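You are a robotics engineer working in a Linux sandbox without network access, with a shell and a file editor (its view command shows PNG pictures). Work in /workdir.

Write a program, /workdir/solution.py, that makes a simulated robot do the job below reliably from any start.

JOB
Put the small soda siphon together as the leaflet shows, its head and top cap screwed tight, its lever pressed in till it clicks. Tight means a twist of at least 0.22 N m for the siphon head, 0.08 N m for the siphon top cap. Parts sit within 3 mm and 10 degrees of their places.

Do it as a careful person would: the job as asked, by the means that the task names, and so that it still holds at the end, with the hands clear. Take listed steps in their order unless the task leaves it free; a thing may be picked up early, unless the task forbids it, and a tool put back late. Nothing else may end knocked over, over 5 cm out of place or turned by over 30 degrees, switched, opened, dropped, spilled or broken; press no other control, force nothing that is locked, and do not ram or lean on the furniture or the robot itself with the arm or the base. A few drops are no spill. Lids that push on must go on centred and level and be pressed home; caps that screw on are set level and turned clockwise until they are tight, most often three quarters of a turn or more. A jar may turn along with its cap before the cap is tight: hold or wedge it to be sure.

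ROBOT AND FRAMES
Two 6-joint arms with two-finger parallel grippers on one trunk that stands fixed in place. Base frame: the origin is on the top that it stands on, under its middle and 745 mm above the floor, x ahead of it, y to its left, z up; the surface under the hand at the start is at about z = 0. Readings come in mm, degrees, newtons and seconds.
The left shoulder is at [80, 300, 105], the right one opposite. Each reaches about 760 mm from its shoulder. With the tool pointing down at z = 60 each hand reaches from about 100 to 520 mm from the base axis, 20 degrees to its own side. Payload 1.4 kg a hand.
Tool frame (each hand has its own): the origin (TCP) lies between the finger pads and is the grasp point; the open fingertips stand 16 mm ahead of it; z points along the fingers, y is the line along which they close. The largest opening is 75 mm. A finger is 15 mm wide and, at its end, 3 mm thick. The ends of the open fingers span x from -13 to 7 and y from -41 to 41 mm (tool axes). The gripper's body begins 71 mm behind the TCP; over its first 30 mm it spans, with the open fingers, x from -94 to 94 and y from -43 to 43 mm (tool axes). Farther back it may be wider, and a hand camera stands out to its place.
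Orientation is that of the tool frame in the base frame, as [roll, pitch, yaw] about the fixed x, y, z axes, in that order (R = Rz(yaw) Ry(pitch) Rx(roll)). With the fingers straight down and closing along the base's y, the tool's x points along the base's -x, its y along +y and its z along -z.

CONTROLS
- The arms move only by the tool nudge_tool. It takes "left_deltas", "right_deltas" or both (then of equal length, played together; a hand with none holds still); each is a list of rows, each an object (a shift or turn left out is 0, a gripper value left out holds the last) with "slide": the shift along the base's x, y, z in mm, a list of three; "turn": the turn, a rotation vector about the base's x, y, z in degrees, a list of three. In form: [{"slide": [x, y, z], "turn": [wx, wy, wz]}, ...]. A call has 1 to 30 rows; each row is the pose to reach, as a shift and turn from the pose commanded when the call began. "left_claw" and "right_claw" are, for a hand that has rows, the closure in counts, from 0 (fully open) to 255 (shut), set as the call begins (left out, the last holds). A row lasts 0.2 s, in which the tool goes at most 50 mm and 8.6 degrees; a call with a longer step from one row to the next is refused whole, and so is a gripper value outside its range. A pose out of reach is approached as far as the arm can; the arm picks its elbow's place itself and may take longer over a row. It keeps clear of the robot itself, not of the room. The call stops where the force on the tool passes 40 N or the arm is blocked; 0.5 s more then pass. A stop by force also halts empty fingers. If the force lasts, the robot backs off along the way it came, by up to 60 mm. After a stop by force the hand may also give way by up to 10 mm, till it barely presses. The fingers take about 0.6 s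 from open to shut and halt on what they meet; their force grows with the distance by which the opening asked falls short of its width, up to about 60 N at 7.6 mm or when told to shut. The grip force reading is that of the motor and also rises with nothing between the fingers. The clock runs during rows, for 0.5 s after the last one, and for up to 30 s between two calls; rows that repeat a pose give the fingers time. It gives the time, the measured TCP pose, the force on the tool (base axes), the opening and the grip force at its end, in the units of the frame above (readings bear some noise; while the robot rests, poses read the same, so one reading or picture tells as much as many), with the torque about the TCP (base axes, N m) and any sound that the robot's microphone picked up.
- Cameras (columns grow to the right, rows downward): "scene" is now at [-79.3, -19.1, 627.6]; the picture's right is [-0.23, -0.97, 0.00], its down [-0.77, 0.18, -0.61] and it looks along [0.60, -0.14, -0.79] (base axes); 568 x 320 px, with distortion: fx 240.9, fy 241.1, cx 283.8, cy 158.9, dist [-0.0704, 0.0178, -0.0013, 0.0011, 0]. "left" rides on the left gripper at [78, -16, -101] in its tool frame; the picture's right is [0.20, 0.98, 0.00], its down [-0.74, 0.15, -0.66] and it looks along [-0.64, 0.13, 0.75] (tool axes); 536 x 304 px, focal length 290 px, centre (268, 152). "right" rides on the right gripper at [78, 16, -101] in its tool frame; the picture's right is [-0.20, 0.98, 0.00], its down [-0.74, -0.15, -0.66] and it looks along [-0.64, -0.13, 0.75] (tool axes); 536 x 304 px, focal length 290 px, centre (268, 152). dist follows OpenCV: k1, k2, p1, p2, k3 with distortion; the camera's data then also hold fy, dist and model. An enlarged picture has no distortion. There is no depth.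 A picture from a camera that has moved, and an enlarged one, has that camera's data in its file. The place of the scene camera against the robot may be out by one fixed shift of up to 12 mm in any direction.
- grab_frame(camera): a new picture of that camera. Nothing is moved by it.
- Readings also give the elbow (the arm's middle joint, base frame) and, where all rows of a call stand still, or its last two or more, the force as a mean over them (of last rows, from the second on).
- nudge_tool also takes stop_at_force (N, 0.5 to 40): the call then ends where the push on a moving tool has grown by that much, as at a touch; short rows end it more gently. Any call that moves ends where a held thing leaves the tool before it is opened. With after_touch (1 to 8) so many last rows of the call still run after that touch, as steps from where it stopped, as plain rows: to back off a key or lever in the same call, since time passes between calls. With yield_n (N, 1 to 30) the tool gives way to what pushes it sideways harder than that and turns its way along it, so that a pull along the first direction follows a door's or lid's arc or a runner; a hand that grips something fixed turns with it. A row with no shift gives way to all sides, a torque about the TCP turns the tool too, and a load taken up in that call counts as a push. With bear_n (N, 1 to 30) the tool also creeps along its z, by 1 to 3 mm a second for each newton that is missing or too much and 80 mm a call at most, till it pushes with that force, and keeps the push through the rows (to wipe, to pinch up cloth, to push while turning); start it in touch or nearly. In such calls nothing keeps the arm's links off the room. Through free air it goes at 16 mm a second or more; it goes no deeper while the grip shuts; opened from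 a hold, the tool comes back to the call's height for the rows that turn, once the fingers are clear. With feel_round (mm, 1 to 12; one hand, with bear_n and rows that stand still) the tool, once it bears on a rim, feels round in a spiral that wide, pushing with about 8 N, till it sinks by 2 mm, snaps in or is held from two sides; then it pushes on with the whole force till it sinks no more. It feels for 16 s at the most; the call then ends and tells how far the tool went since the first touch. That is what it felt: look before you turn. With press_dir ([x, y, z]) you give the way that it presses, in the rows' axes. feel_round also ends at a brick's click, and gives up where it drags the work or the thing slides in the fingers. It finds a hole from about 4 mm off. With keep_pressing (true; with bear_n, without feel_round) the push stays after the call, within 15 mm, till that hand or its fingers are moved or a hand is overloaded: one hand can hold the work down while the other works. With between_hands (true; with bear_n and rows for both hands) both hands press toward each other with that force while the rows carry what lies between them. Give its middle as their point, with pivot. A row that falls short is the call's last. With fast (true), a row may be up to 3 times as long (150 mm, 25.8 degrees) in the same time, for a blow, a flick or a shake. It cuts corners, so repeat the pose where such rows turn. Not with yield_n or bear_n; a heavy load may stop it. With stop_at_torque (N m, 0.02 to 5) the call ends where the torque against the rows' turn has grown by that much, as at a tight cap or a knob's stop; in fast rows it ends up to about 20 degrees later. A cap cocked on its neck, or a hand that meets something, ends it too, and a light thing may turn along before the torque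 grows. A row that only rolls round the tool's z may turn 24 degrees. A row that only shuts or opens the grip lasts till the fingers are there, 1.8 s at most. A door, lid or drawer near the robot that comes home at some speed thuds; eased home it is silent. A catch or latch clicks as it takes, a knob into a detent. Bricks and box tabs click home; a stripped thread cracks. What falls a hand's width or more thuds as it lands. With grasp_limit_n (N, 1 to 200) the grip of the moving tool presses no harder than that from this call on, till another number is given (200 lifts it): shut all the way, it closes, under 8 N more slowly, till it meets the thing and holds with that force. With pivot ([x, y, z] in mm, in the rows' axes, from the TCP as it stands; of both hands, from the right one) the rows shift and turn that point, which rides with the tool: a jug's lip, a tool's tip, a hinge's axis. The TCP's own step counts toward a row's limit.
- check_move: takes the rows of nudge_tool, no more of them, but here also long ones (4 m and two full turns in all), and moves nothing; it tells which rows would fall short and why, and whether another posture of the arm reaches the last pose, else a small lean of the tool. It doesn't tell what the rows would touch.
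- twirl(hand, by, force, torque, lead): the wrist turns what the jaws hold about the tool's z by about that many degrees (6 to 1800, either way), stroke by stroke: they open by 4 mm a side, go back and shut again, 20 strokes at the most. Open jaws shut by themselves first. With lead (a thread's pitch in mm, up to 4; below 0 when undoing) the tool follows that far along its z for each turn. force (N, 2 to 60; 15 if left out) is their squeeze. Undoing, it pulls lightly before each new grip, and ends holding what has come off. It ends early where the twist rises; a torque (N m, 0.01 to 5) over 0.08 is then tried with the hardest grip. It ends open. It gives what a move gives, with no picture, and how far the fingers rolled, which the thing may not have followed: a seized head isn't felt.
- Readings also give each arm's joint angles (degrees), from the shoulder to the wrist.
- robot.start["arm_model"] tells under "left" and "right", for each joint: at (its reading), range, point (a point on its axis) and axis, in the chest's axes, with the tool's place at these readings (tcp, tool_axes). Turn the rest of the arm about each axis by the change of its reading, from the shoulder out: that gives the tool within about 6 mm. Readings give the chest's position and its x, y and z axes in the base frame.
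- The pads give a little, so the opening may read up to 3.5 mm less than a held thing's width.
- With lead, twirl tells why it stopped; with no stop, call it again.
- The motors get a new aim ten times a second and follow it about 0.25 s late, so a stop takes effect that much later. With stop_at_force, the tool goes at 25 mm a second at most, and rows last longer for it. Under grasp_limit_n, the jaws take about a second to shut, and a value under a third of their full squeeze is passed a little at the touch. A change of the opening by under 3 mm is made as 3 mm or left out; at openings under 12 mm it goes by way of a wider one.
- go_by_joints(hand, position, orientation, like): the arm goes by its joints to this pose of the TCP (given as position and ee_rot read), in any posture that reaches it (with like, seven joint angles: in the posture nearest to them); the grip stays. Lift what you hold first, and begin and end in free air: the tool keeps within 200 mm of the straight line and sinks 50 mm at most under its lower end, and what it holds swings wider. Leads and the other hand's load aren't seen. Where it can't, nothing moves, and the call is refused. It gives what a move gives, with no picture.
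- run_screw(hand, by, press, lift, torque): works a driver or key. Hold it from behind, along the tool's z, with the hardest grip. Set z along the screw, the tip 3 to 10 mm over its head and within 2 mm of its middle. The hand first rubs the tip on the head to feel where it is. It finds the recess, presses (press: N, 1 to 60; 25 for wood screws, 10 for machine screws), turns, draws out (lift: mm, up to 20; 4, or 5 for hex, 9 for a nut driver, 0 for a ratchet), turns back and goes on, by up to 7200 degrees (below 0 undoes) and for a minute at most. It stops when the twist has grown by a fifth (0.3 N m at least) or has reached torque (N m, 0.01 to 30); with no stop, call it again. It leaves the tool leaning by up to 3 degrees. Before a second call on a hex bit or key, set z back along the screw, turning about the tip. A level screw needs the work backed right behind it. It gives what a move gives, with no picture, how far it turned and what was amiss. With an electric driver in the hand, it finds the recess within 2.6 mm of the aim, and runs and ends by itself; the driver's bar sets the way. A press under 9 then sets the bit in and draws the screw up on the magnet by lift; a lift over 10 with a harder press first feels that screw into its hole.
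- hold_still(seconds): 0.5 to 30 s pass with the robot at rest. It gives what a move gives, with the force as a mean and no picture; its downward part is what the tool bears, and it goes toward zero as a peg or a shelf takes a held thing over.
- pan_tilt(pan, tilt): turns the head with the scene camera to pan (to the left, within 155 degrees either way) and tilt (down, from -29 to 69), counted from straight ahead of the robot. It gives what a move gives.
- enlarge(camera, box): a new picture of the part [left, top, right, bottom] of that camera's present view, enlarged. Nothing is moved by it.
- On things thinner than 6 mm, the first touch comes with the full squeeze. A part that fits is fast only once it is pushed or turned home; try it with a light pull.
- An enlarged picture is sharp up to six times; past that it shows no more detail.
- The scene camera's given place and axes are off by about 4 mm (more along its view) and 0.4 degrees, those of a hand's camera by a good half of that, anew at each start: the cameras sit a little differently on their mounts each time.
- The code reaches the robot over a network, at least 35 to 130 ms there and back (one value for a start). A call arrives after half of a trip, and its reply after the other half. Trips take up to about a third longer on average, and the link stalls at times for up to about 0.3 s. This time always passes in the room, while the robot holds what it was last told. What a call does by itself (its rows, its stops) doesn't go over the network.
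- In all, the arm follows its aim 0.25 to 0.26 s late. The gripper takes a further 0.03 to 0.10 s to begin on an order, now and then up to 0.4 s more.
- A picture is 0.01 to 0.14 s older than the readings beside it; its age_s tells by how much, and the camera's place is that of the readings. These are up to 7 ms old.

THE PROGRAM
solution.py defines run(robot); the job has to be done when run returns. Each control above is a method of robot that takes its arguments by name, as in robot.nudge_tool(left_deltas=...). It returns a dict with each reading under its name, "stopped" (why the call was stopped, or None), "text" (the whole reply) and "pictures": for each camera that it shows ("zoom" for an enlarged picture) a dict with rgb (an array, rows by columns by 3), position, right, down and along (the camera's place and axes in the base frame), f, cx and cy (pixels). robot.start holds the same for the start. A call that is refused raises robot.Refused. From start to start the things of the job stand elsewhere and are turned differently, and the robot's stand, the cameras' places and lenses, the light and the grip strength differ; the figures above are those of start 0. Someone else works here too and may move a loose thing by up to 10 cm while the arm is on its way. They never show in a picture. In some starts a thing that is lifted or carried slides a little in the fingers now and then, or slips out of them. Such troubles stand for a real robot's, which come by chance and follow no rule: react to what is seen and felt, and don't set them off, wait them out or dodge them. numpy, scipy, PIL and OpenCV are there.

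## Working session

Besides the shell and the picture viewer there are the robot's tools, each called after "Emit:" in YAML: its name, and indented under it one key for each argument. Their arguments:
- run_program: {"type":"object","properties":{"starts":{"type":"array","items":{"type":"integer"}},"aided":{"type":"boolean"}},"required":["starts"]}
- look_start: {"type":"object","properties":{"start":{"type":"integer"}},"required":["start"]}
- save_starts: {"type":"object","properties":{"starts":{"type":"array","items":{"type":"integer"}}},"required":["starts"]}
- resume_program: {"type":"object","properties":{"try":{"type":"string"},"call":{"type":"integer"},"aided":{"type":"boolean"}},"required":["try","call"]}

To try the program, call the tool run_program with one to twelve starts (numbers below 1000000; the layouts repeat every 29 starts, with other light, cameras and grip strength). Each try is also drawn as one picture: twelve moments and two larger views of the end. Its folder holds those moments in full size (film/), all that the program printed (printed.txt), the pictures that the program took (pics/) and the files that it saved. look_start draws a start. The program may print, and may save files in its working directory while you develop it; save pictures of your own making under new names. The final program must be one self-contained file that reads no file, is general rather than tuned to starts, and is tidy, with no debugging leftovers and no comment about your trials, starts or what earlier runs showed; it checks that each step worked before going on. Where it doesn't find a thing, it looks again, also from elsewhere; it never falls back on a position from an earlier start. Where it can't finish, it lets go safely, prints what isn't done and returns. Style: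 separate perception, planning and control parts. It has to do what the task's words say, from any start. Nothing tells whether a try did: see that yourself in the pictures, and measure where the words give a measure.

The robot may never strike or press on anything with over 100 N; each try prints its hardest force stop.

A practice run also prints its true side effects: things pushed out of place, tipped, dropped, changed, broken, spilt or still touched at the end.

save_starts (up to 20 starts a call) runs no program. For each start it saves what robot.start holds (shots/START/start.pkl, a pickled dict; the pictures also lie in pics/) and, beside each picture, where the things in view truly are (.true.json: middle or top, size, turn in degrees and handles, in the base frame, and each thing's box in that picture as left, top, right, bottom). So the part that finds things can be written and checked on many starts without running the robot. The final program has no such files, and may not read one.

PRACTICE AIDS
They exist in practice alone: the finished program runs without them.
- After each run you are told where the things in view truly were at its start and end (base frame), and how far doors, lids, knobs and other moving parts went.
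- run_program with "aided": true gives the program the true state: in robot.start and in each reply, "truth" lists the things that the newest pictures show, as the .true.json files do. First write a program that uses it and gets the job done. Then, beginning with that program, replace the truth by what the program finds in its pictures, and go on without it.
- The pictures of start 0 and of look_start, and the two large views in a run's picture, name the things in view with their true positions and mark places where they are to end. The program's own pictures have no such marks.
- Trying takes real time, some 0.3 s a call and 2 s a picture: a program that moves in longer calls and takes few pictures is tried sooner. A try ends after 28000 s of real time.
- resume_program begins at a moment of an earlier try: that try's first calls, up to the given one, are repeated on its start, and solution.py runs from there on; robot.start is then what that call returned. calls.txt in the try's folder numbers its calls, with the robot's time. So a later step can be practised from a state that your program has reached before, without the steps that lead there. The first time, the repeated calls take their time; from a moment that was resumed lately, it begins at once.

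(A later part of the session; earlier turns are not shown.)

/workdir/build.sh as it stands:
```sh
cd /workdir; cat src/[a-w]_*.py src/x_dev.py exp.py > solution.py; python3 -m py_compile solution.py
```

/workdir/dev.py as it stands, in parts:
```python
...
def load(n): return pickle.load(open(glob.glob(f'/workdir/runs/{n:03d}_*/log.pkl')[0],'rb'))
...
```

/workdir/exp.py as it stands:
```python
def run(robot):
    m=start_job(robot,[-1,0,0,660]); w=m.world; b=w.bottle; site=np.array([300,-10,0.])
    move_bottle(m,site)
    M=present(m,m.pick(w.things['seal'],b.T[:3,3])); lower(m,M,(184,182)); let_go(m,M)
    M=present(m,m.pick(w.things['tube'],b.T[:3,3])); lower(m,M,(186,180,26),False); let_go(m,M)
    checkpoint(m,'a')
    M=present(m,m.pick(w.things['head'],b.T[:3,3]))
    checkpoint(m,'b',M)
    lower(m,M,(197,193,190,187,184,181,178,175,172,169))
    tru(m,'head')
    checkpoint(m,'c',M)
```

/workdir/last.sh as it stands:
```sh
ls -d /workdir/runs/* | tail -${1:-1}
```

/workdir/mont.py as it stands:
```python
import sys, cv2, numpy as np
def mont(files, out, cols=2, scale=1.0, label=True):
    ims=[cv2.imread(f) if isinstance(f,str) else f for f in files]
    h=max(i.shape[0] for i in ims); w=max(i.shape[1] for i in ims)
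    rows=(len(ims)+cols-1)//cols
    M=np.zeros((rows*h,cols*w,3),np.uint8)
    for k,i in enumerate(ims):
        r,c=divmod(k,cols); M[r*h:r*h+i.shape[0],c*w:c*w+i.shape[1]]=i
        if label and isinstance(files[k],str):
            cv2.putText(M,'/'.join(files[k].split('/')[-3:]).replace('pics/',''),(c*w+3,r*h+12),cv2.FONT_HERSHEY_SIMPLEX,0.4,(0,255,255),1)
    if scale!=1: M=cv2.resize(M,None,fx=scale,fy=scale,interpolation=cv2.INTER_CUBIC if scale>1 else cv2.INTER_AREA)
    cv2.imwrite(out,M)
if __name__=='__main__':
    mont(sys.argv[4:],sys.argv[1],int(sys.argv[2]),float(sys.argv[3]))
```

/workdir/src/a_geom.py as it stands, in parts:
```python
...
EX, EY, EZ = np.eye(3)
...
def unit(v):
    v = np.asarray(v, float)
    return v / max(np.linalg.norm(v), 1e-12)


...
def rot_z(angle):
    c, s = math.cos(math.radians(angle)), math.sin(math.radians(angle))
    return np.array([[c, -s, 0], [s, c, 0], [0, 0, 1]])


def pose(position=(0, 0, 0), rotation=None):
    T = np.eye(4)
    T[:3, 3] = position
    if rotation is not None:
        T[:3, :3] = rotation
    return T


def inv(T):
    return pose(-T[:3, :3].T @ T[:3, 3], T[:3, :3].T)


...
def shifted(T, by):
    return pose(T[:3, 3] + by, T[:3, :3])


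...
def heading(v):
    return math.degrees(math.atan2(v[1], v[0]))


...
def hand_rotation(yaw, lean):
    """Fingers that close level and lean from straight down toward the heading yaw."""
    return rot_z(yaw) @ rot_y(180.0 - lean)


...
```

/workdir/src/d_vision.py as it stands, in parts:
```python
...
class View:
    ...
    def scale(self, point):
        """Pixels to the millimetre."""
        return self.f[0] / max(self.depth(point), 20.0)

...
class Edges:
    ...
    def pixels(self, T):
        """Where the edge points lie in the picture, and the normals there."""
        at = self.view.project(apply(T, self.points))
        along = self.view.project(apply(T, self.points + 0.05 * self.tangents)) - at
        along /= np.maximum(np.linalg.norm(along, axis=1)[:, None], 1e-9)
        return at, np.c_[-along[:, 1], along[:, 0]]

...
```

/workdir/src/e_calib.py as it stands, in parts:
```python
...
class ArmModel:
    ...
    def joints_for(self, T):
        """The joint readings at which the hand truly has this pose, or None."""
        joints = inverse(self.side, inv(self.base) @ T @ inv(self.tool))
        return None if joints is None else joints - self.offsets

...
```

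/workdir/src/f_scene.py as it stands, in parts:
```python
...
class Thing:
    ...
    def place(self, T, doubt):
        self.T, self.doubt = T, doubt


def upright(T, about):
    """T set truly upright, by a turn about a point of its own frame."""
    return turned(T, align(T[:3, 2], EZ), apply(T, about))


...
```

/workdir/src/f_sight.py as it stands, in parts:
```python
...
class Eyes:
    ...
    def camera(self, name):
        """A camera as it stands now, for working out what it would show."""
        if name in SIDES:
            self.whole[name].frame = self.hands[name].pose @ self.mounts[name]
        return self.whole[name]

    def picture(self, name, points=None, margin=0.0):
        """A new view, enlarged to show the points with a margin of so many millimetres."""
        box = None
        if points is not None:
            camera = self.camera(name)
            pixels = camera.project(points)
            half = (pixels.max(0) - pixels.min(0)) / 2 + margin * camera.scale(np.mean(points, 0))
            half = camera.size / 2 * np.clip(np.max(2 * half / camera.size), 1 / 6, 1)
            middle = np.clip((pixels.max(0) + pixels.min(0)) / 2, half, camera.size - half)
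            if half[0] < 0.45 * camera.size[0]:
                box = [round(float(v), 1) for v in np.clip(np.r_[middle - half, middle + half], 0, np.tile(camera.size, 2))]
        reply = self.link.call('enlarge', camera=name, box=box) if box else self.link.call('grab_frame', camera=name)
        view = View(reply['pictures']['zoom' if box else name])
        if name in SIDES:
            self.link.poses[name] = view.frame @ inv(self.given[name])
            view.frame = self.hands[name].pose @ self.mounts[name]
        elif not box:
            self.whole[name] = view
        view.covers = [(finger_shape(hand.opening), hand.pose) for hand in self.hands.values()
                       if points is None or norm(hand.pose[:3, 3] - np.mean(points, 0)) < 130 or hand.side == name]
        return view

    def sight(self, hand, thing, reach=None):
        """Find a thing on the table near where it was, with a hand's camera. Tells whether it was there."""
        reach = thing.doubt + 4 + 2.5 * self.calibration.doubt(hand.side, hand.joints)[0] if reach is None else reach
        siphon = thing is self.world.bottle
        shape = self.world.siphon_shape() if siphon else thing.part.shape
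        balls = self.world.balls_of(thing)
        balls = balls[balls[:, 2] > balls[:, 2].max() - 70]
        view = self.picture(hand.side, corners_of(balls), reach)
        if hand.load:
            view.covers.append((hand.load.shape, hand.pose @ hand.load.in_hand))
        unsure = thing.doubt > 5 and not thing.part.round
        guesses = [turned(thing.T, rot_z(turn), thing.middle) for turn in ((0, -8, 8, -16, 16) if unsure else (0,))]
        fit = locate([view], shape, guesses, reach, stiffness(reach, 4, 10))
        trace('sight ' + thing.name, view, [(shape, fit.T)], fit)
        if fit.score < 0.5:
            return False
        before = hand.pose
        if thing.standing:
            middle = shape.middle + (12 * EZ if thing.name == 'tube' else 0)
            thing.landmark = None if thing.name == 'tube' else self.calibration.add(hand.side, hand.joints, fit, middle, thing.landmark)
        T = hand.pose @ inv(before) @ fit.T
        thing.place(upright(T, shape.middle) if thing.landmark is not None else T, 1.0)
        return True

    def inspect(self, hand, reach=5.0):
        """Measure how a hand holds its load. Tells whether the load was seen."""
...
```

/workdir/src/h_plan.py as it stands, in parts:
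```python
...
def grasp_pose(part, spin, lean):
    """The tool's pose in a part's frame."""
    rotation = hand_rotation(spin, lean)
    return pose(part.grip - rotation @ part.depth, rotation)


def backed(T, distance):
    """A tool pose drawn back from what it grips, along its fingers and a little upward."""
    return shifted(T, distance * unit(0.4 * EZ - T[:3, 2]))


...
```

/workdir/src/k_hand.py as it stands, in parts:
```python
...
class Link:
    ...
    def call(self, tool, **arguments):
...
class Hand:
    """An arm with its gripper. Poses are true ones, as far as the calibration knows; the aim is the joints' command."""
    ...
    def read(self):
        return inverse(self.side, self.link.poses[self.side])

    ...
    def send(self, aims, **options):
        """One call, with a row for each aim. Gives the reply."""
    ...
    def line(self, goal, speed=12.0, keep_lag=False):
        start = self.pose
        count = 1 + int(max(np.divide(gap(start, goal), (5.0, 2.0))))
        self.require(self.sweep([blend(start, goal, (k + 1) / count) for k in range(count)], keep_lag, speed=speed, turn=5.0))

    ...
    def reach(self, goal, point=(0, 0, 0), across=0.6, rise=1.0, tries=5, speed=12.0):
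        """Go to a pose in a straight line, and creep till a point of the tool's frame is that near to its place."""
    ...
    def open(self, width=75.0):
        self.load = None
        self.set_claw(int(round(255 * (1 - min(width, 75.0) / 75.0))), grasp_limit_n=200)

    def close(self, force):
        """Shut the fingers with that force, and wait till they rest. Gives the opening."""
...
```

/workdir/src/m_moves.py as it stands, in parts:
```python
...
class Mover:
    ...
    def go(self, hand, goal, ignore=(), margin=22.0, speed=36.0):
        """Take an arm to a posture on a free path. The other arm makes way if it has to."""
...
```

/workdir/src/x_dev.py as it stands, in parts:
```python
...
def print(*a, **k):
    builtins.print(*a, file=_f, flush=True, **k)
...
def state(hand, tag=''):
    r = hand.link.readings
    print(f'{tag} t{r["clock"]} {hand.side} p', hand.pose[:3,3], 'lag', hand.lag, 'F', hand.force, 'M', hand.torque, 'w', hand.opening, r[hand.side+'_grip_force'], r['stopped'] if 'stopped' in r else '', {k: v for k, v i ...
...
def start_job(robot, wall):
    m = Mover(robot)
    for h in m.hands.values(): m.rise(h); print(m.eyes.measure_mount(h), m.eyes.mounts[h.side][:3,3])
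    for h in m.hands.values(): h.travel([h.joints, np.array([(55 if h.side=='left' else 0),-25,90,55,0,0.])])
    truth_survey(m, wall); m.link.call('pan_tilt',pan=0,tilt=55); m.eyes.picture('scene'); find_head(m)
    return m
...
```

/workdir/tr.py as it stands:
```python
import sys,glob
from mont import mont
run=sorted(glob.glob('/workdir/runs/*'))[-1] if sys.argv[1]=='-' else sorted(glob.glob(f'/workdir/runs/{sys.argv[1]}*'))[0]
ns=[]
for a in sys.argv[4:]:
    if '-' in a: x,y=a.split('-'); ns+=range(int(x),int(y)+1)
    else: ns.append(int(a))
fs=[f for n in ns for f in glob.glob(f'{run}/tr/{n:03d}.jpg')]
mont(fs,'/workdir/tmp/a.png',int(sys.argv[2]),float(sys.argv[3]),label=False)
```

```bash
cd /workdir && cat $(sh last.sh)/out.txt | cut -c1-250 | tail -62; python3 tr.py - 4 0.48 1-30
```

```text
True [  75.73  -16.87 -100.31]
True [  79.52   15.47 -101.48]
bottle {'name': 'small siphon bottle', 'centre': [478.0, -17.0, 93.0], 'size': [66.0, 66.0, 185.0], 'yaw': -20.0, 'tilt': 0, 'foot_top_z': [0.0, 185.0]}
seal {'name': 'neck seal', 'centre': [219.0, 100.0, 6.0], 'size': [28.0, 28.0, 11.0], 'yaw': -179.0, 'tilt': 0, 'foot_top_z': [0.0, 11.0]}
tube {'name': 'dip tube', 'centre': [407.0, 160.0, 100.0], 'size': [22.0, 22.0, 176.0], 'yaw': -113.0, 'tilt': 0, 'foot_top_z': [12.0, 188.0]}
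head {'name': 'siphon head', 'centre': [132.0, 83.0, 15.0], 'size': [79.0, 40.0, 59.0], 'yaw': 166.0, 'tilt': 89, 'foot_top_z': [-16.0, 45.0]}
plunger {'name': 'valve plunger', 'centre': [174.0, -135.0, 19.0], 'size': [14.0, 14.0, 38.0], 'yaw': 61.0, 'tilt': 0, 'foot_top_z': [0.0, 38.0]}
lever {'name': 'siphon lever', 'centre': [349.0, -91.0, 7.0], 'size': [67.0, 14.0, 14.0], 'yaw': 28.0, 'tilt': 0, 'foot_top_z': [0.0, 14.0]}
spring {'name': 'valve spring', 'centre': [324.0, -139.0, 8.0], 'size': [13.0, 13.0, 15.0], 'yaw': 79.0, 'tilt': 0, 'foot_top_z': [0.0, 15.0]}
cap {'name': 'siphon top cap', 'centre': [517.0, -291.0, 14.0], 'size': [34.0, 34.0, 28.0], 'yaw': -64.0, 'tilt': 0, 'foot_top_z': [0.0, 28.0]}
  # 1 head 0.57 n258 [110.66  57.28  23.89] axis [14.47 55.43]
pick bottle right 17 25.9084551091188 [34.39 31.35 55.13 57.82  2.08  3.66]
  # 2 sight bottle 0.71 n98 [474.51 -13.76  -5.56] axis [ 1.53 -0.41]
  # 3 sight bottle 0.68 n175 [479.25 -13.47   0.01] axis [ 0.12 -0.3 ]
at grasp t28.4 right p [477.47 -18.73 179.61] lag [ 0.27 -0.83 -0.74] F [-3.5 -3.4 -2.5] M [-0.04  0.06 -0.03] w 52.1 0.0 None {}
closed t30.1 right p [477.32 -18.11 179.79] lag [-0.03 -0.03 -0.54] F [-2.2 -2.4 -0.4] M [ 0.1  -0.11  0.04] w 28.3 53.5 None {}
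lifted t31.7 right p [470.61 -22.7  185.82] lag [ -7.27  -4.41 -18.88] F [-3.7 -2.3 -5.1] M [ 0.03 -0.05  0.04] w 28.3 54.3 None {}
  # 4 inspect bottle 0.69 n154 [465.81 -25.04   7.13] axis [2.85 1.47]
carried t34.8 right p [290.99 -16.24 188.75] lag [ -5.71  -3.76 -15.11] F [ 2.8  2.4 -2. ] M [0.02 0.   0.  ] w 28.0 53.8 None {}
  # 5 inspect bottle 0.69 n153 [288.34 -20.53   9.47] axis [1.97 1.96]
z8 t36.8 right p [290.68 -17.14 180.96] lag [-6.59 -5.11 -6.  ] F [1.8 2.7 2.1] M [-0.08  0.15 -0.02] w 28.0 54.1 None {}
z4 t37.9 right p [296.14 -11.02 180.35] lag [-6.88 -4.28 -9.21] F [0.7 1.8 1.2] M [-0.11  0.11  0.  ] w 28.0 54.2 None {}
z2 t38.7 right p [295.66 -11.57 180.55] lag [-7.11 -4.64 -9.76] F [ 2.2  3.8 -1.1] M [-0.06  0.13 -0.01] w 28.0 54.0 None {}
relaxed t39.8 right p [295.19 -11.49 179.84] lag [-0.7   0.23 -0.7 ] F [-1.8 -2.1 -2.2] M [ 0.08 -0.09 -0.01] w 28.0 53.9 None {}
  # 6 sight bottle 0.71 n127 [297.59  -9.73  -0.48] axis [-0.21 -1.13]
[[  1.    -0.01   0.   297.29]
 [  0.01   1.     0.   -14.18]
 [ -0.    -0.     1.    -0.24]
 [  0.     0.     0.     1.  ]]
pick seal right 72 36.91980994528446 [ 66.96  22.14 102.43  29.34  -5.72  -6.1 ]
  # 7 sight seal 0.87 n184 [222.66 103.52   1.2 ] axis [-0.49 -0.25]
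  # 8 sight seal 0.77 n440 [222.53 102.95   0.35] axis [-0.25  0.07]
at grasp t53.9 right p [220.43  99.79  21.16] lag [-0.42 -0.3  -3.1 ] F [ 2.1  0.2 -1.4] M [0.03 0.01 0.02] w 50.1 0.0 None {}
closed t55.8 right p [220.44  99.83  21.36] lag [-0.32 -0.3  -2.9 ] F [ 1.   1.3 -0.6] M [-0.02 -0.04  0.01] w 24.4 1.6 None {}
lifted t57.4 right p [219.84  98.93  42.89] lag [-0.44 -0.97 -3.47] F [-0.5 -1.5 -1.4] M [0.01 0.   0.03] w 24.4 1.8 None {}
  # 9 inspect seal 0.52 n391 [219.96  99.54  23.68] axis [-0.2   1.43]
  # 10 inspect seal 0.55 n388 [294.97 -14.91 198.75] axis [-0.14  0.29]
  # 11 sight bottle 0.71 n133 [294.88 -14.31  -1.81] axis [0.23 0.12]
7 (np.float64(38.7243997222007), array([-60.75, -32.32, 122.16,  30.38, -13.42,  -8.65]))
  # 12 sight bottle 0.73 n70 [274.18 -33.45  -3.02] axis [2.52 2.75]
  # 13 compare right 0.55 0.61 n271 [295.85 -21.14 191.37] axis [-0.04 -0.01]
     bias right [ 2.62 -2.98 -0.11] sight [ 0.61  0.56 -0.57] move [-1.85  3.73 -0.84] sd [0.18 0.18 0.19]
  # 14 compare left 0.50 0.76 n155 [298.53 -19.05 191.19] axis [0.16 0.23]
     bias left [ 1.99  2.38 -1.23] sight [ 0.73 -0.67 -0.12] move [1.02 0.47 0.69] sd [0.18 0.18 0.18]
  foot [  5.    -1.33 190.48] bias [ 5.1  -0.75 -1.98] error 0.2660152225756048
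  # 15 compare right 0.53 0.59 n306 [290.35 -20.61 188.57] axis [-0.07 -0.16]
     bias right [ 2.91 -3.51 -0.13] sight [ 0.64  0.55 -0.54] move [-2.7   3.01 -0.08] sd [0.18 0.17 0.18]
  # 16 compare left 0.52 0.78 n173 [293.54 -18.43 188.45] axis [ 0.02 -0.03]
     bias left [ 1.95  2.34 -1.14] sight [ 0.73 -0.67 -0.12] move [-0.99  0.8   0.44] sd [0.17 0.17 0.17]
  foot [  0.4   -0.9  187.41] bias [ 5.59 -1.22 -1.96] error 0.25297742927169276
z184 t78.6 right p [288.7  -20.62 205.81] lag [-0.3   0.61  1.1 ] F [-0.5  1.6  2.3] M [-0.04 -0.01 -0.02] w 24.4 1.1 None {}
   foot [ -0.37   0.87 185.54]
  # 17 z184
z182 t79.5 right p [289.44 -21.35 201.93] lag [0.1  0.74 0.77] F [1.1 1.7 2.1] M [-0.06 -0.01 -0.02] w 24.1 1.4 None {}
   foot [  0.38   0.09 181.66]
  # 18 z182
  # 19 sight bottle 0.68 n261 [293.21 -21.07  -0.38] axis [-0.07  0.84]
TRUTH {'name': 'neck seal', 'centre': [292.0, -17.0, 185.0], 'size': [28.0, 28.0, 11.0], 'yaw': 158.0, 'tilt': 0, 'foot_top_z': [179.0, 190.0]}
TRUTH {'name': 'small siphon bottle', 'centre': [293.0, -18.0, 93.0], 'size': [66.0, 66.0, 185.0], 'yaw': -15.0, 'tilt': 0, 'foot_top_z': [0.0, 185.0]}
pick tube right 39 39.81688318410798 [54.46 25.56 75.64 18.9   7.25  6.95]
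  # 20 sight tube 0.40 n80 [403.55 161.93  13.05] axis [ 0.22 -0.86]
```

View /workdir/tmp/a.png

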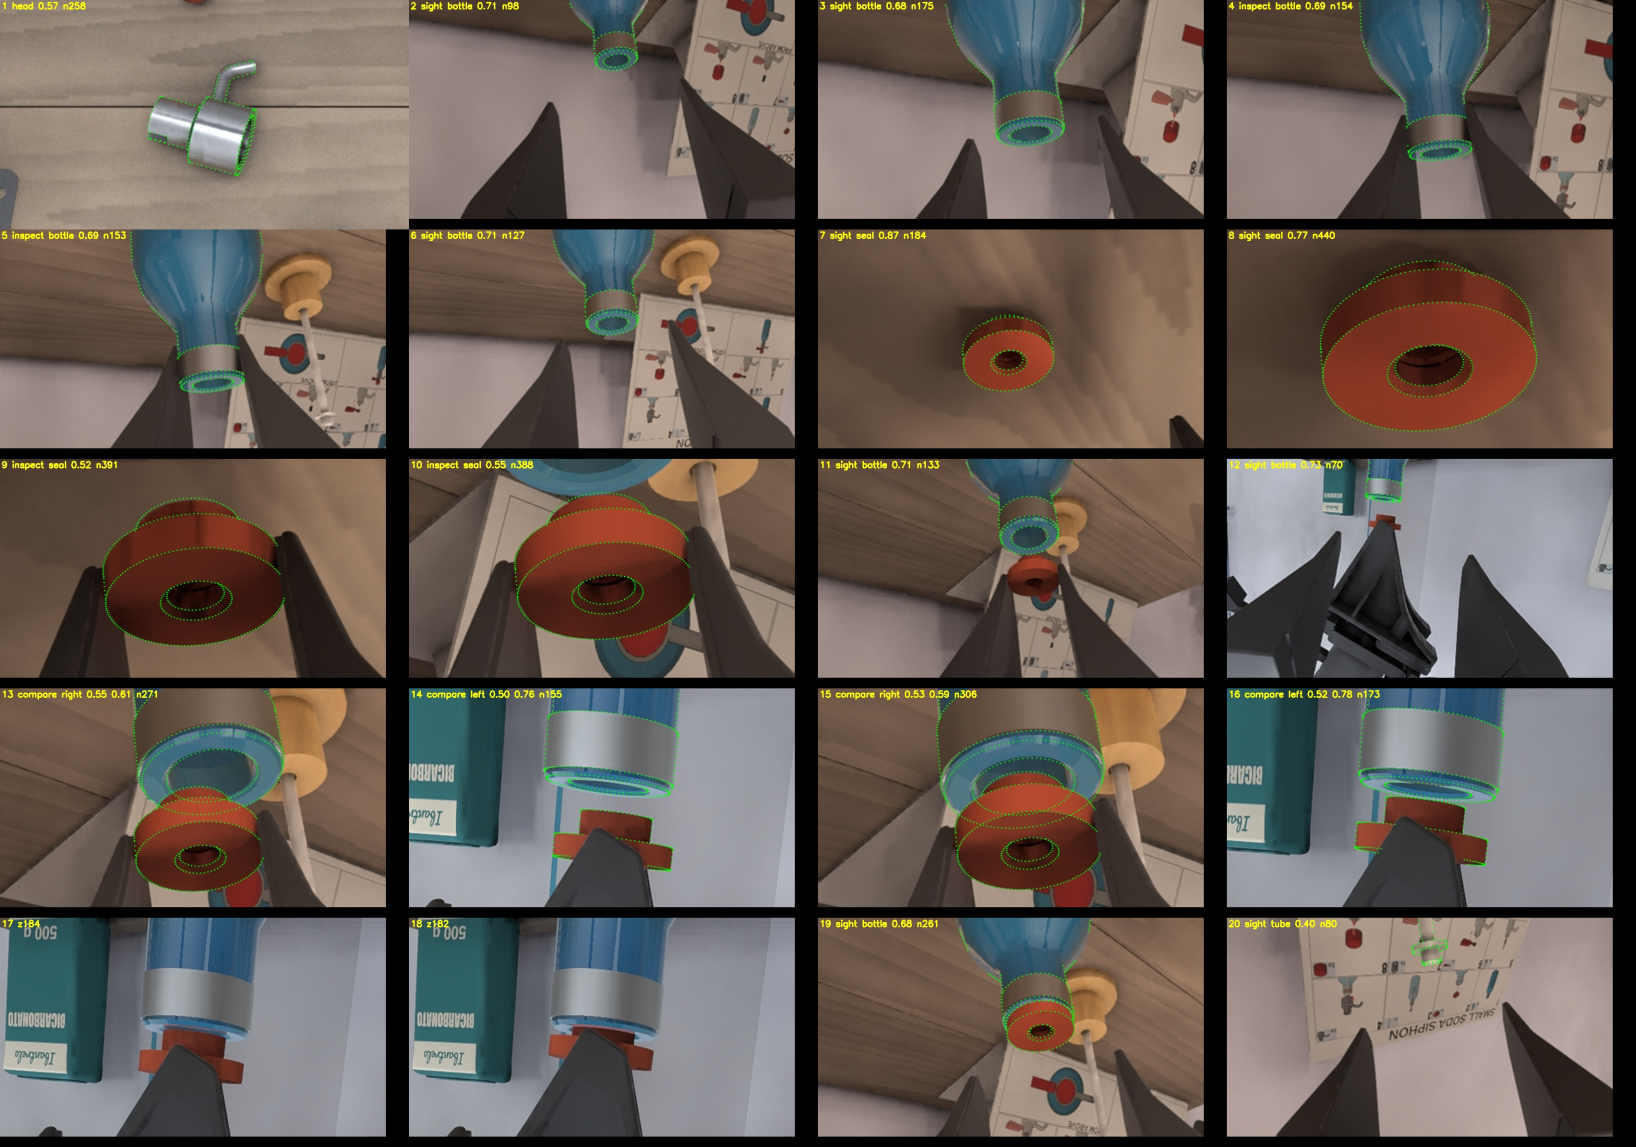

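```bash
cd /workdir && python3 - <<'EOF'
p='/workdir/src/f_sight.py'; s=open(p).read()
s=s.replace('''            half = (pixels.max(0) - pixels.min(0)) / 2 + margin * camera.scale(np.mean(points, 0))
            half = camera.size / 2 * np.clip(np.max(2 * half / camera.size), 1 / 6, 1)''','''            scale = camera.scale(np.mean(points, 0))
            half = (pixels.max(0) - pixels.min(0)) / 2 + margin * scale
            half = camera.size / 2 * np.clip(np.max(2 * half / camera.size), max(scale, 1.0) / 6, 1)''')
s=s.replace('''        if fit.score < 0.5:
            return False''','''        if fit.score < (0.33 if thing.name == 'tube' else 0.5):
            return False''')
s=s.replace('''        thing.place(upright(T, shape.middle) if thing.landmark is not None else T, 1.0)
''','''        if thing.landmark is not None:
            T = pose((*self.calibration.landmarks[thing.landmark]['place'], 0), rot_z(heading(T[:3, 0])))
            T[:2, 3] -= (T[:3, :3] @ shape.middle)[:2]
        thing.place(T, 1.0)
''')
open(p,'w').write(s)
p='/workdir/src/h_plan.py'; s=open(p).read()
s=s.replace("    return shifted(T, distance * unit(0.4 * EZ - T[:3, 2]))","    return shifted(T, distance * unit((0.4 if T[2, 3] < 120 else 0.0) * EZ - T[:3, 2]))")
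s=s.replace("along its fingers and a little upward.","along its fingers and, near the table, a little upward.")
open(p,'w').write(s)
EOF
sh build.sh
```

```text
(no output)
```

Emit:
run_program:
  starts: [15]
  aided: true

```text
start 15: the program crashed; ended at 165 s after 153 calls; force stops 0; side effects: ss head is still touched; picture: runs/016_start15/film.png
truly, at the start (base frame, mm): small siphon bottle middle [478.0, -17.0, 93.0], turned -20.0 degrees; neck seal middle [219.0, 100.0, 6.0], turned -179.0 degrees; dip tube middle [407.0, 160.0, 100.0], turned -113.0 degrees; valve plunger middle [174.0, -135.0, 19.0], turned 61.0 degrees; siphon head middle [132.0, 83.0, 15.0], turned 166.0 degrees; siphon lever middle [349.0, -91.0, 7.0], turned 28.0 degrees; siphon top cap middle [517.0, -291.0, 14.0], turned -64.0 degrees; tube stand middle [407.0, 160.0, 25.0], turned -113.0 degrees; siphon leaflet middle [599.0, 345.0, 133.0], turned -90.0 degrees; bicarbonate box middle [655.0, -570.0, 85.0], turned -100.0 degrees
truly, at the end (base frame, mm): small siphon bottle middle [370.0, 1.0, 93.0], turned -22.0 degrees; neck seal middle [323.0, 4.0, 6.0], turned 177.0 degrees; dip tube middle [251.0, 44.0, 8.0], turned -175.0 degrees; valve plunger middle [174.0, -135.0, 19.0], turned 61.0 degrees; siphon head middle [339.0, -9.0, 238.0], turned 152.0 degrees; siphon lever middle [349.0, -91.0, 7.0], turned 28.0 degrees; tube stand middle [406.0, 159.0, 25.0], turned -113.0 degrees; siphon leaflet middle [599.0, 345.0, 133.0], turned -90.0 degrees
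Traceback (most recent call last):
  File "solution.py", line 1761, in run
    M=present(m,m.pick(w.things['head'],b.T[:3,3]))
  File "solution.py", line 1739, in present
    M.hover(part.entry+8)
    ~~~~~~~^^^^^^^^^^^^^^
  File "solution.py", line 1615, in hover
    self.hand.reach(self.tool(height), self.thing.in_hand[:3, 3], across=across)
    ~~~~~~~~~~~~~~~^^^^^^^^^^^^^^^^^^^^^^^^^^^^^^^^^^^^^^^^^^^^^^^^^^^^^^^^^^^^^
  File "solution.py", line 1482, in reach
    raise Trouble(f'the {self.side} hand is held back')
<run_path>.Trouble: the right hand is held back
```

```bash
cd /workdir && cat $(sh last.sh)/out.txt | cut -c1-250 | tail -n +24; python3 tr.py - 5 0.4 6-40
```

```text
relaxed t42.5 right p [306.48  -8.95 198.36] lag [ 2.85 -0.54  2.3 ] F [0.6 2.5 1.5] M [-0.06 -0.02 -0.09] w 26.6 53.6 None {}
  # 6 sight bottle 0.33 n142 [317.47 -19.83  19.4 ] axis [2.32 1.8 ]
[[  1.     0.03   0.   323.37]
 [ -0.03   1.     0.    -0.29]
 [  0.     0.     1.     0.  ]
 [  0.     0.     0.     1.  ]]
pick seal left 67 36.600927546938216 [-51.99 -14.42 141.6   26.21  -2.6   -6.75]
  # 7 sight seal 0.89 n140 [206.22  94.89  -2.24] axis [2.83 2.63]
  # 8 sight seal 0.87 n246 [215.45  93.63  -0.5 ] axis [0.16 1.02]
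at grasp t55.6 left p [214.94  98.12  20.97] lag [-0.77 -0.29  0.85] F [-0.3  0.3  0.8] M [ 0.02 -0.05  0.05] w 50.1 0.0 None {}
closed t57.4 left p [215.59  97.52  20.97] lag [-0.37 -1.09  0.85] F [-0.4 -0.7  0. ] M [0.04 0.03 0.05] w 24.4 1.6 None {}
lifted t59.0 left p [214.81  97.85  42.71] lag [-0.43  0.63 -3.25] F [-0.1 -0.8 -1.5] M [-0.03  0.02 -0.06] w 24.4 1.7 None {}
  # 9 inspect seal 0.80 n231 [216.73  95.95  21.71] axis [ 0.37 -0.46]
  # 10 inspect seal 0.80 n229 [324.16   3.3  199.64] axis [-0.33  0.15]
  # 11 sight bottle 0.40 n115 [356.31   5.12   9.07] axis [-0.55 -0.1 ]
6 (np.float64(39.51650235160035), array([ 49.7 , -32.5 , 122.23,  30.3 ,   0.66,   1.49]))
  # 12 sight bottle 0.32 n100 [331.42 -13.57   6.32] axis [ 0.67 -1.57]
  # 13 compare left 0.15 0.81 n230 [323.09  -0.29 193.15] axis [-0.26  0.04]
  # 14 compare right 0.14 0.53 n162 [325.36  -2.79 193.72] axis [ 2.53 -0.74]
  foot [ -0.39   0.11 193.22] bias [0. 0. 0.] error 5.656854249492381
  # 15 compare left 0.15 0.81 n230 [323.15   0.54 188.85] axis [-0.04  0.16]
  # 16 compare right 0.18 0.53 n160 [326.25  -1.33 189.35] axis [ 2.72 -0.91]
  foot [ -0.2    0.84 188.85] bias [0. 0. 0.] error 5.656854249492381
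z184 t82.7 left p [321.37   2.68 203.14] lag [ 0.06 -0.38 -1.53] F [ 1.3 -2.9  1.8] M [ 0.05  0.01 -0.06] w 24.4 1.8 None {}
   foot [  0.16   0.26 182.01]
  # 17 z184
z182 t83.5 left p [321.37   2.68 203.04] lag [ 0.29 -0.18 -1.59] F [ 2.2 -0.9  0.4] M [0.01 0.06 0.  ] w 24.4 2.0 None {}
   foot [  0.16   0.26 181.91]
  # 18 z182
  SOUND 80 ['heard: thud']
  # 19 sight bottle 0.15 n264 [323.54 -14.06   2.69] axis [0.32 3.11]
TRUTH {'name': 'neck seal', 'centre': [323.0, 4.0, 6.0], 'size': [28.0, 28.0, 11.0], 'yaw': 177.0, 'tilt': 0, 'foot_top_z': [0.0, 11.0]}
TRUTH {'name': 'small siphon bottle', 'centre': [370.0, 1.0, 93.0], 'size': [66.0, 66.0, 185.0], 'yaw': -22.0, 'tilt': 0, 'foot_top_z': [0.0, 185.0]}
pick tube right 38 39.88424855333433 [54.13 24.05 77.67 18.52  4.48  3.74]
  # 20 sight tube 0.46 n92 [410.02 165.79  14.88] axis [ 0.88 -2.12]
  # 21 sight tube 0.50 n138 [410.27 168.56  14.82] axis [ 0.68 -2.48]
at grasp t101.4 right p [408.53 154.77 196.45] lag [-0.21 -0.5   1.85] F [0.4 1.  0.2] M [-0.03 -0.01  0.02] w 34.7 0.0 None {}
closed t104.6 right p [409.5  155.84 196.35] lag [0.39 0.9  1.75] F [-0.9 -1.6 -0.3] M [ 0.07 -0.03  0.02] w 10.6 27.6 None {}
lifted t107.1 right p [408.39 155.67 256.7 ] lag [-0.73 -0.49  0.36] F [-1.6 -3.7 -3.9] M [ 0.06 -0.03  0.01] w 10.6 27.4 None {}
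  # 22 inspect tube 0.58 n141 [404.51 167.64  75.47] axis [ 2.88 -2.22]
  # 23 inspect tube 0.56 n137 [333.27   7.2  207.04] axis [-2.77 -2.02]
9 (np.float64(44.83333333333333), array([-22.47,  -5.06,  98.49,  51.92,  56.86,  47.02]))
  # 24 sight bottle 0.37 n144 [300.33  24.34  22.17] axis [ 1.9  -1.04]
  # 25 compare left 0.10 0.55 n60 [317.01   0.65 198.46] axis [0.12 0.05]
  # 26 compare scene 0.29 0.20 n102 [304.41   3.97 195.17] axis [0.01 0.7 ]
  foot [  0.12  -0.77 197.63] bias [0. 0. 0.] error 16.97056274847714
  # 27 compare left 0.10 0.39 n57 [326.96  -0.77 196.5 ] axis [-0.28  0.06]
  # 28 compare scene 0.31 0.18 n84 [321.9   15.68 196.07] axis [0.11 0.24]
  foot [  0.01   0.19 195.11] bias [0. 0. 0.] error 5.656854249492381
  # 29 compare left 0.10 0.39 n63 [326.78   2.09 193.36] axis [-0.4   0.07]
  # 30 compare scene 0.31 0.19 n84 [321.62  15.77 194.3 ] axis [0.12 0.  ]
  foot [ -0.24  -0.15 192.02] bias [0. 0. 0.] error 5.656854249492381
z186 t127.0 right p [317.43  -5.94 366.97] lag [ 0.21  1.   -2.32] F [0.2 1.9 2.3] M [-0.02  0.03  0.02] w 10.6 27.8 None {}
   foot [  0.19   0.01 185.55]
z180 t128.2 right p [316.69  -6.4  361.78] lag [-0.73  1.51 -1.89] F [3.5 3.1 8.1] M [-0.09  0.09  0.09] w 10.6 27.2 None {}
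   foot [  0.08   0.25 180.41]
z26 t131.8 right p [316.88  -6.58 208.23] lag [-0.07  0.09 -0.87] F [0.1 1.5 4.8] M [-0.08  0.07 -0.02] w 10.6 27.4 None {}
   foot [ 0.52  0.32 26.87]
  # 31 sight bottle 0.20 n251 [319.69  -5.6   -0.26] axis [1.85 0.95]
TRUTH {'name': 'dip tube', 'centre': [251.0, 44.0, 8.0], 'size': [22.0, 22.0, 176.0], 'yaw': -175.0, 'tilt': 88, 'foot_top_z': [-11.0, 26.0]}
TRUTH {'name': 'small siphon bottle', 'centre': [370.0, 1.0, 93.0], 'size': [66.0, 66.0, 185.0], 'yaw': -22.0, 'tilt': 0, 'foot_top_z': [0.0, 185.0]}
CHECKPOINT a call 130
pick head right 11 36.721502775236935 [80.76 33.22 81.14 58.4  -3.13  4.09]
  # 32 sight head 0.60 n201 [109.95  66.63  19.55] axis [18.97 54.04]
  # 33 sight head 0.59 n368 [109.11  67.84  18.9 ] axis [19.   54.01]
at grasp t149.8 right p [124.83 112.33  26.62] lag [-1.19  1.06 -2.77] F [ 0.   0.6 -0.6] M [ 0.02  0.02 -0.02] w 47.6 0.0 None {}
closed t151.9 right p [124.45 111.63  27.72] lag [-1.59  0.36 -1.67] F [-0.6 -0.7  0.5] M [ 0.07 -0.04 -0.04] w 25.2 41.4 None {}
lifted t153.5 right p [123.37 110.18  45.5 ] lag [-0.52 -1.54 -7.18] F [ 0.3  1.  -2.2] M [ 0.04 -0.04  0.01] w 25.2 42.0 None {}
  # 34 inspect head 0.71 n398 [107.78  66.1   37.26] axis [19.92 53.72]
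  # 35 inspect head 0.72 n400 [324.47   0.72 209.15] axis [0.73 1.12]
  # 36 sight bottle 0.17 n112 [324.2   -8.99  10.78] axis [0.28 0.33]
13 (np.float64(35.03651014498616), array([-33.7 , -29.78, 117.25,  34.37,  26.02,  10.81]))
  # 37 sight bottle 0.30 n159 [319.65  -1.68 -11.19] axis [-0.64 -1.2 ]
```

View /workdir/tmp/a.png

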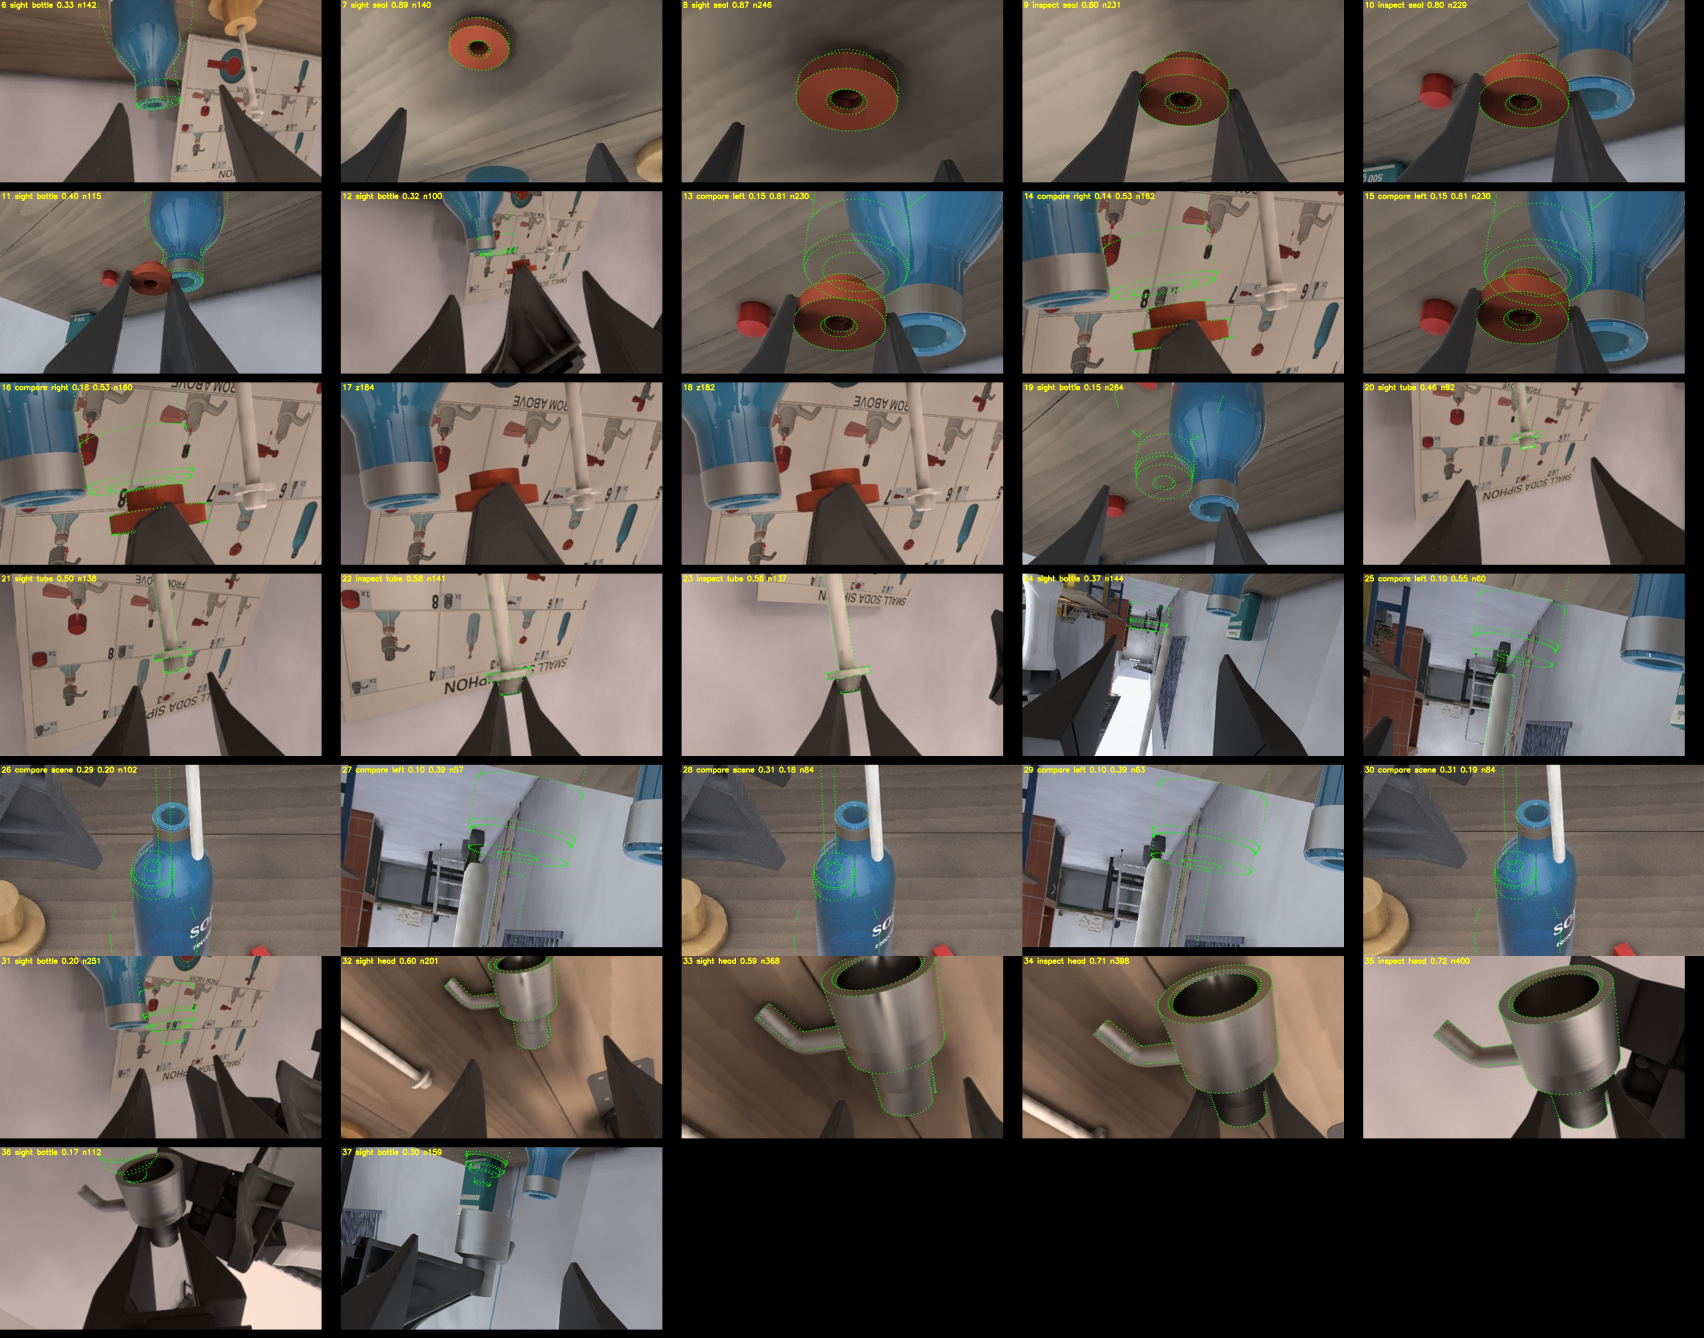

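```bash
cd /workdir && cat $(sh last.sh)/out.txt | cut -c1-250 | sed -n 11,25p; python3 tr.py - 3 0.6 2-7
```

```text
  # 1 head 0.57 n260 [110.27  57.03  24.71] axis [14.51 55.42]
pick bottle right 17 25.9084551091188 [34.39 31.35 55.13 57.82  2.08  3.66]
  # 2 sight bottle 0.75 n105 [475.2  -14.22  -4.99] axis [ 1.63 -0.62]
  # 3 sight bottle 0.69 n180 [481.38 -14.74   0.39] axis [-0.05 -0.5 ]
at grasp t28.7 right p [481.24 -20.49 177.31] lag [ 0.65 -0.11 -2.71] F [-5.3 -4.3 -3.7] M [ 0.09 -0.04  0.04] w 52.1 0.1 None {}
closed t30.9 right p [480.87 -19.58 177.39] lag [ 0.25  0.79 -2.61] F [-2.  -2.1 -0.4] M [ 0.09 -0.12  0.03] w 28.6 53.5 None {}
lifted t32.5 right p [474.09 -23.7  183.47] lag [ -6.96  -4.37 -18.86] F [-3.8 -2.  -4.9] M [ 0.05 -0.04  0.03] w 28.6 54.3 None {}
  # 4 inspect bottle 0.69 n143 [466.63 -27.07   5.96] axis [3.68 1.54]
carried t35.6 right p [300.09 -14.48 197.06] lag [ 3.4  -2.24 -5.98] F [7.3 6.1 4. ] M [-0.03 -0.11  0.08] w 26.9 53.7 None {}
  # 5 inspect bottle 0.26 n133 [323.06  -3.34  16.3 ] axis [-6.72 -3.52]
z8 t37.5 right p [300.37 -14.7  196.45] lag [ 3.96 -2.41 10.34] F [0.  0.7 5.1] M [-0.2   0.02  0.  ] w 26.9 54.2 None {}
z4 t39.1 right p [302.6  -11.26 196.51] lag [11.1  -1.38 24.56] F [ 0.6 -1.7  8.3] M [-0.4  -0.12 -0.08] w 26.9 53.5 None {}
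z2 t40.7 right p [304.27  -8.83 196.02] lag [20.43  2.75 39.57] F [-2.7 -3.1 11.3] M [-0.5  -0.21 -0.14] w 26.6 53.8 None {}
relaxed t42.5 right p [306.48  -8.95 198.36] lag [ 2.85 -0.54  2.3 ] F [0.6 2.5 1.5] M [-0.06 -0.02 -0.09] w 26.6 53.6 None {}
  # 6 sight bottle 0.33 n142 [317.47 -19.83  19.4 ] axis [2.32 1.8 ]
```

View /workdir/tmp/a.png

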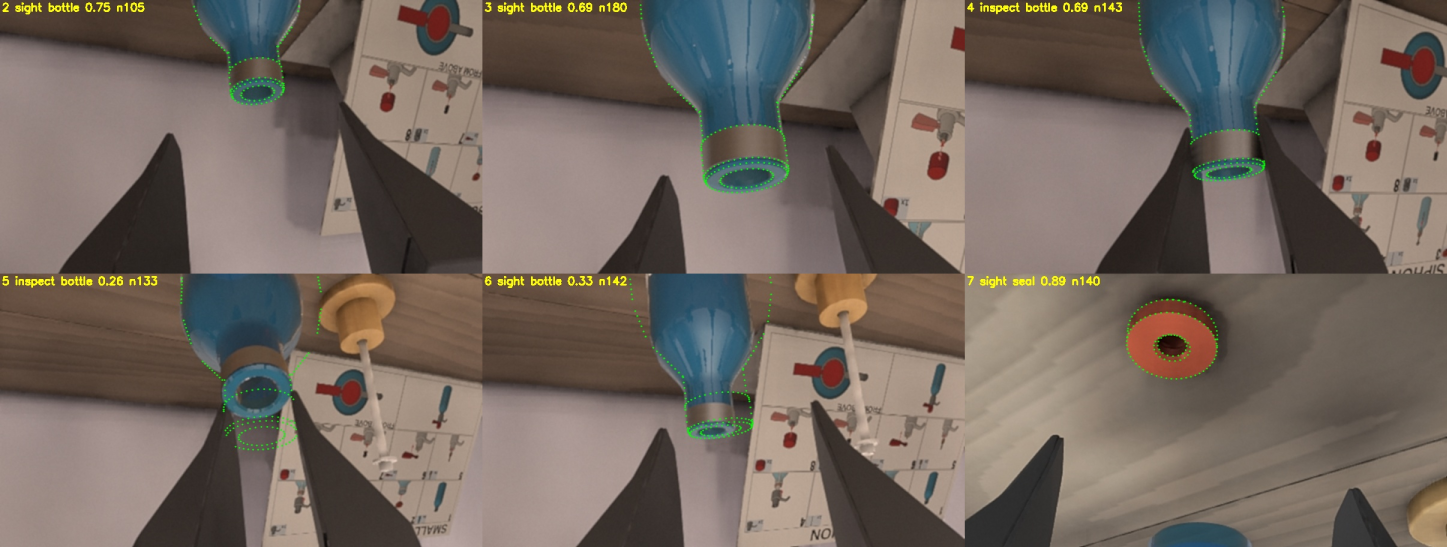

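```bash
cd /workdir && cat >> src/x_dev.py <<'EOF'
_log = open('log.pkl', 'wb'); _send = Hand.send
def _logged(self, aims, **o):
    a0, q0 = self.aim, self.read; r = _send(self, aims, **o)
    pickle.dump(dict(side=self.side, a0=a0, q0=q0, aims=np.array(aims), q=self.read, F=self.force, M=self.torque, load=self.load and self.load.name, stopped=r['stopped'], o=o, w=self.opening, t=r['clock']), _log); _log.flush()
    return r
Hand.send = _logged
EOF
cat > exp.py <<'EOF'
def run(robot):
    m=start_job(robot,[-1,0,0,660]); w=m.world; b=w.bottle; rng=np.random.default_rng(0)
    h=m.hands['right']
    def wiggle(n):
        base=h.aim.copy()
        for k in range(n):
            h.send([base+rng.normal(size=6)*(0.5,0.5,0.5,1,1,1)]*(1 if k%2 else 3))
    for T in (pose((300,0,230),hand_rotation(50,42)),pose((300,-150,60),hand_rotation(0,30))):
        m.go(h,h.joints_for(T)); wiggle(30)
    h.open(75); m.go(h,h.joints_for(backed(b.T@grasp_pose(b.part,35,45),50))); m.eyes.sight(h,b)
    R=hand_rotation(35,62); T=pose(b.T[:3,3]+108*EZ-R@(0,0,5),R)
    m.go(h,h.joints_for(backed(T,70))); m.eyes.sight(h,b); T=pose(b.T[:3,3]+108*EZ-R@(0,0,5),R)
    h.reach(T,speed=8); b.in_hand=inv(h.pose)@b.T; print(h.close(50)); h.load=b; b.T=None
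    h.line(shifted(h.pose,55*EZ),speed=8); state(h,'up'); m.eyes.inspect(h); wiggle(30); m.eyes.inspect(h)
    print(m.link.call('hold_still',seconds=1)['text'])
    h.line(shifted(h.pose,(-150,-20,0)),speed=12,keep_lag=True); state(h,'moved'); m.eyes.inspect(h); wiggle(30); m.eyes.inspect(h)
    h.line(pose((330,-37,0))@pose(-(h.pose@b.in_hand)[:3,3])@h.pose,speed=6); h.line(h.pose); h.open(75)
EOF
sh build.sh
```

```text
(no output)
```

Emit:
run_program:
  starts: [15]
  aided: true

```text
start 15: the program ran to its end; ended at 166 s after 158 calls; force stops 0; side effects: none; picture: runs/017_start15/film.png
truly, at the start (base frame, mm): small siphon bottle middle [478.0, -17.0, 93.0], turned -20.0 degrees; neck seal middle [219.0, 100.0, 6.0], turned -179.0 degrees; dip tube middle [407.0, 160.0, 100.0], turned -113.0 degrees; valve plunger middle [174.0, -135.0, 19.0], turned 61.0 degrees; siphon head middle [132.0, 83.0, 15.0], turned 166.0 degrees; siphon lever middle [349.0, -91.0, 7.0], turned 28.0 degrees; siphon top cap middle [517.0, -291.0, 14.0], turned -64.0 degrees; tube stand middle [407.0, 160.0, 25.0], turned -113.0 degrees; siphon leaflet middle [599.0, 345.0, 133.0], turned -90.0 degrees; bicarbonate box middle [655.0, -570.0, 85.0], turned -100.0 degrees
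truly, at the end (base frame, mm): small siphon bottle middle [318.0, -45.0, 93.0], turned -18.0 degrees; neck seal middle [219.0, 100.0, 6.0], turned -179.0 degrees; dip tube middle [407.0, 160.0, 100.0], turned -113.0 degrees; valve plunger middle [174.0, -135.0, 19.0], turned 61.0 degrees; siphon head middle [132.0, 83.0, 15.0], turned 166.0 degrees; siphon lever middle [349.0, -91.0, 7.0], turned 28.0 degrees; siphon top cap middle [517.0, -291.0, 14.0], turned -64.0 degrees; tube stand middle [407.0, 160.0, 25.0], turned -113.0 degrees
```

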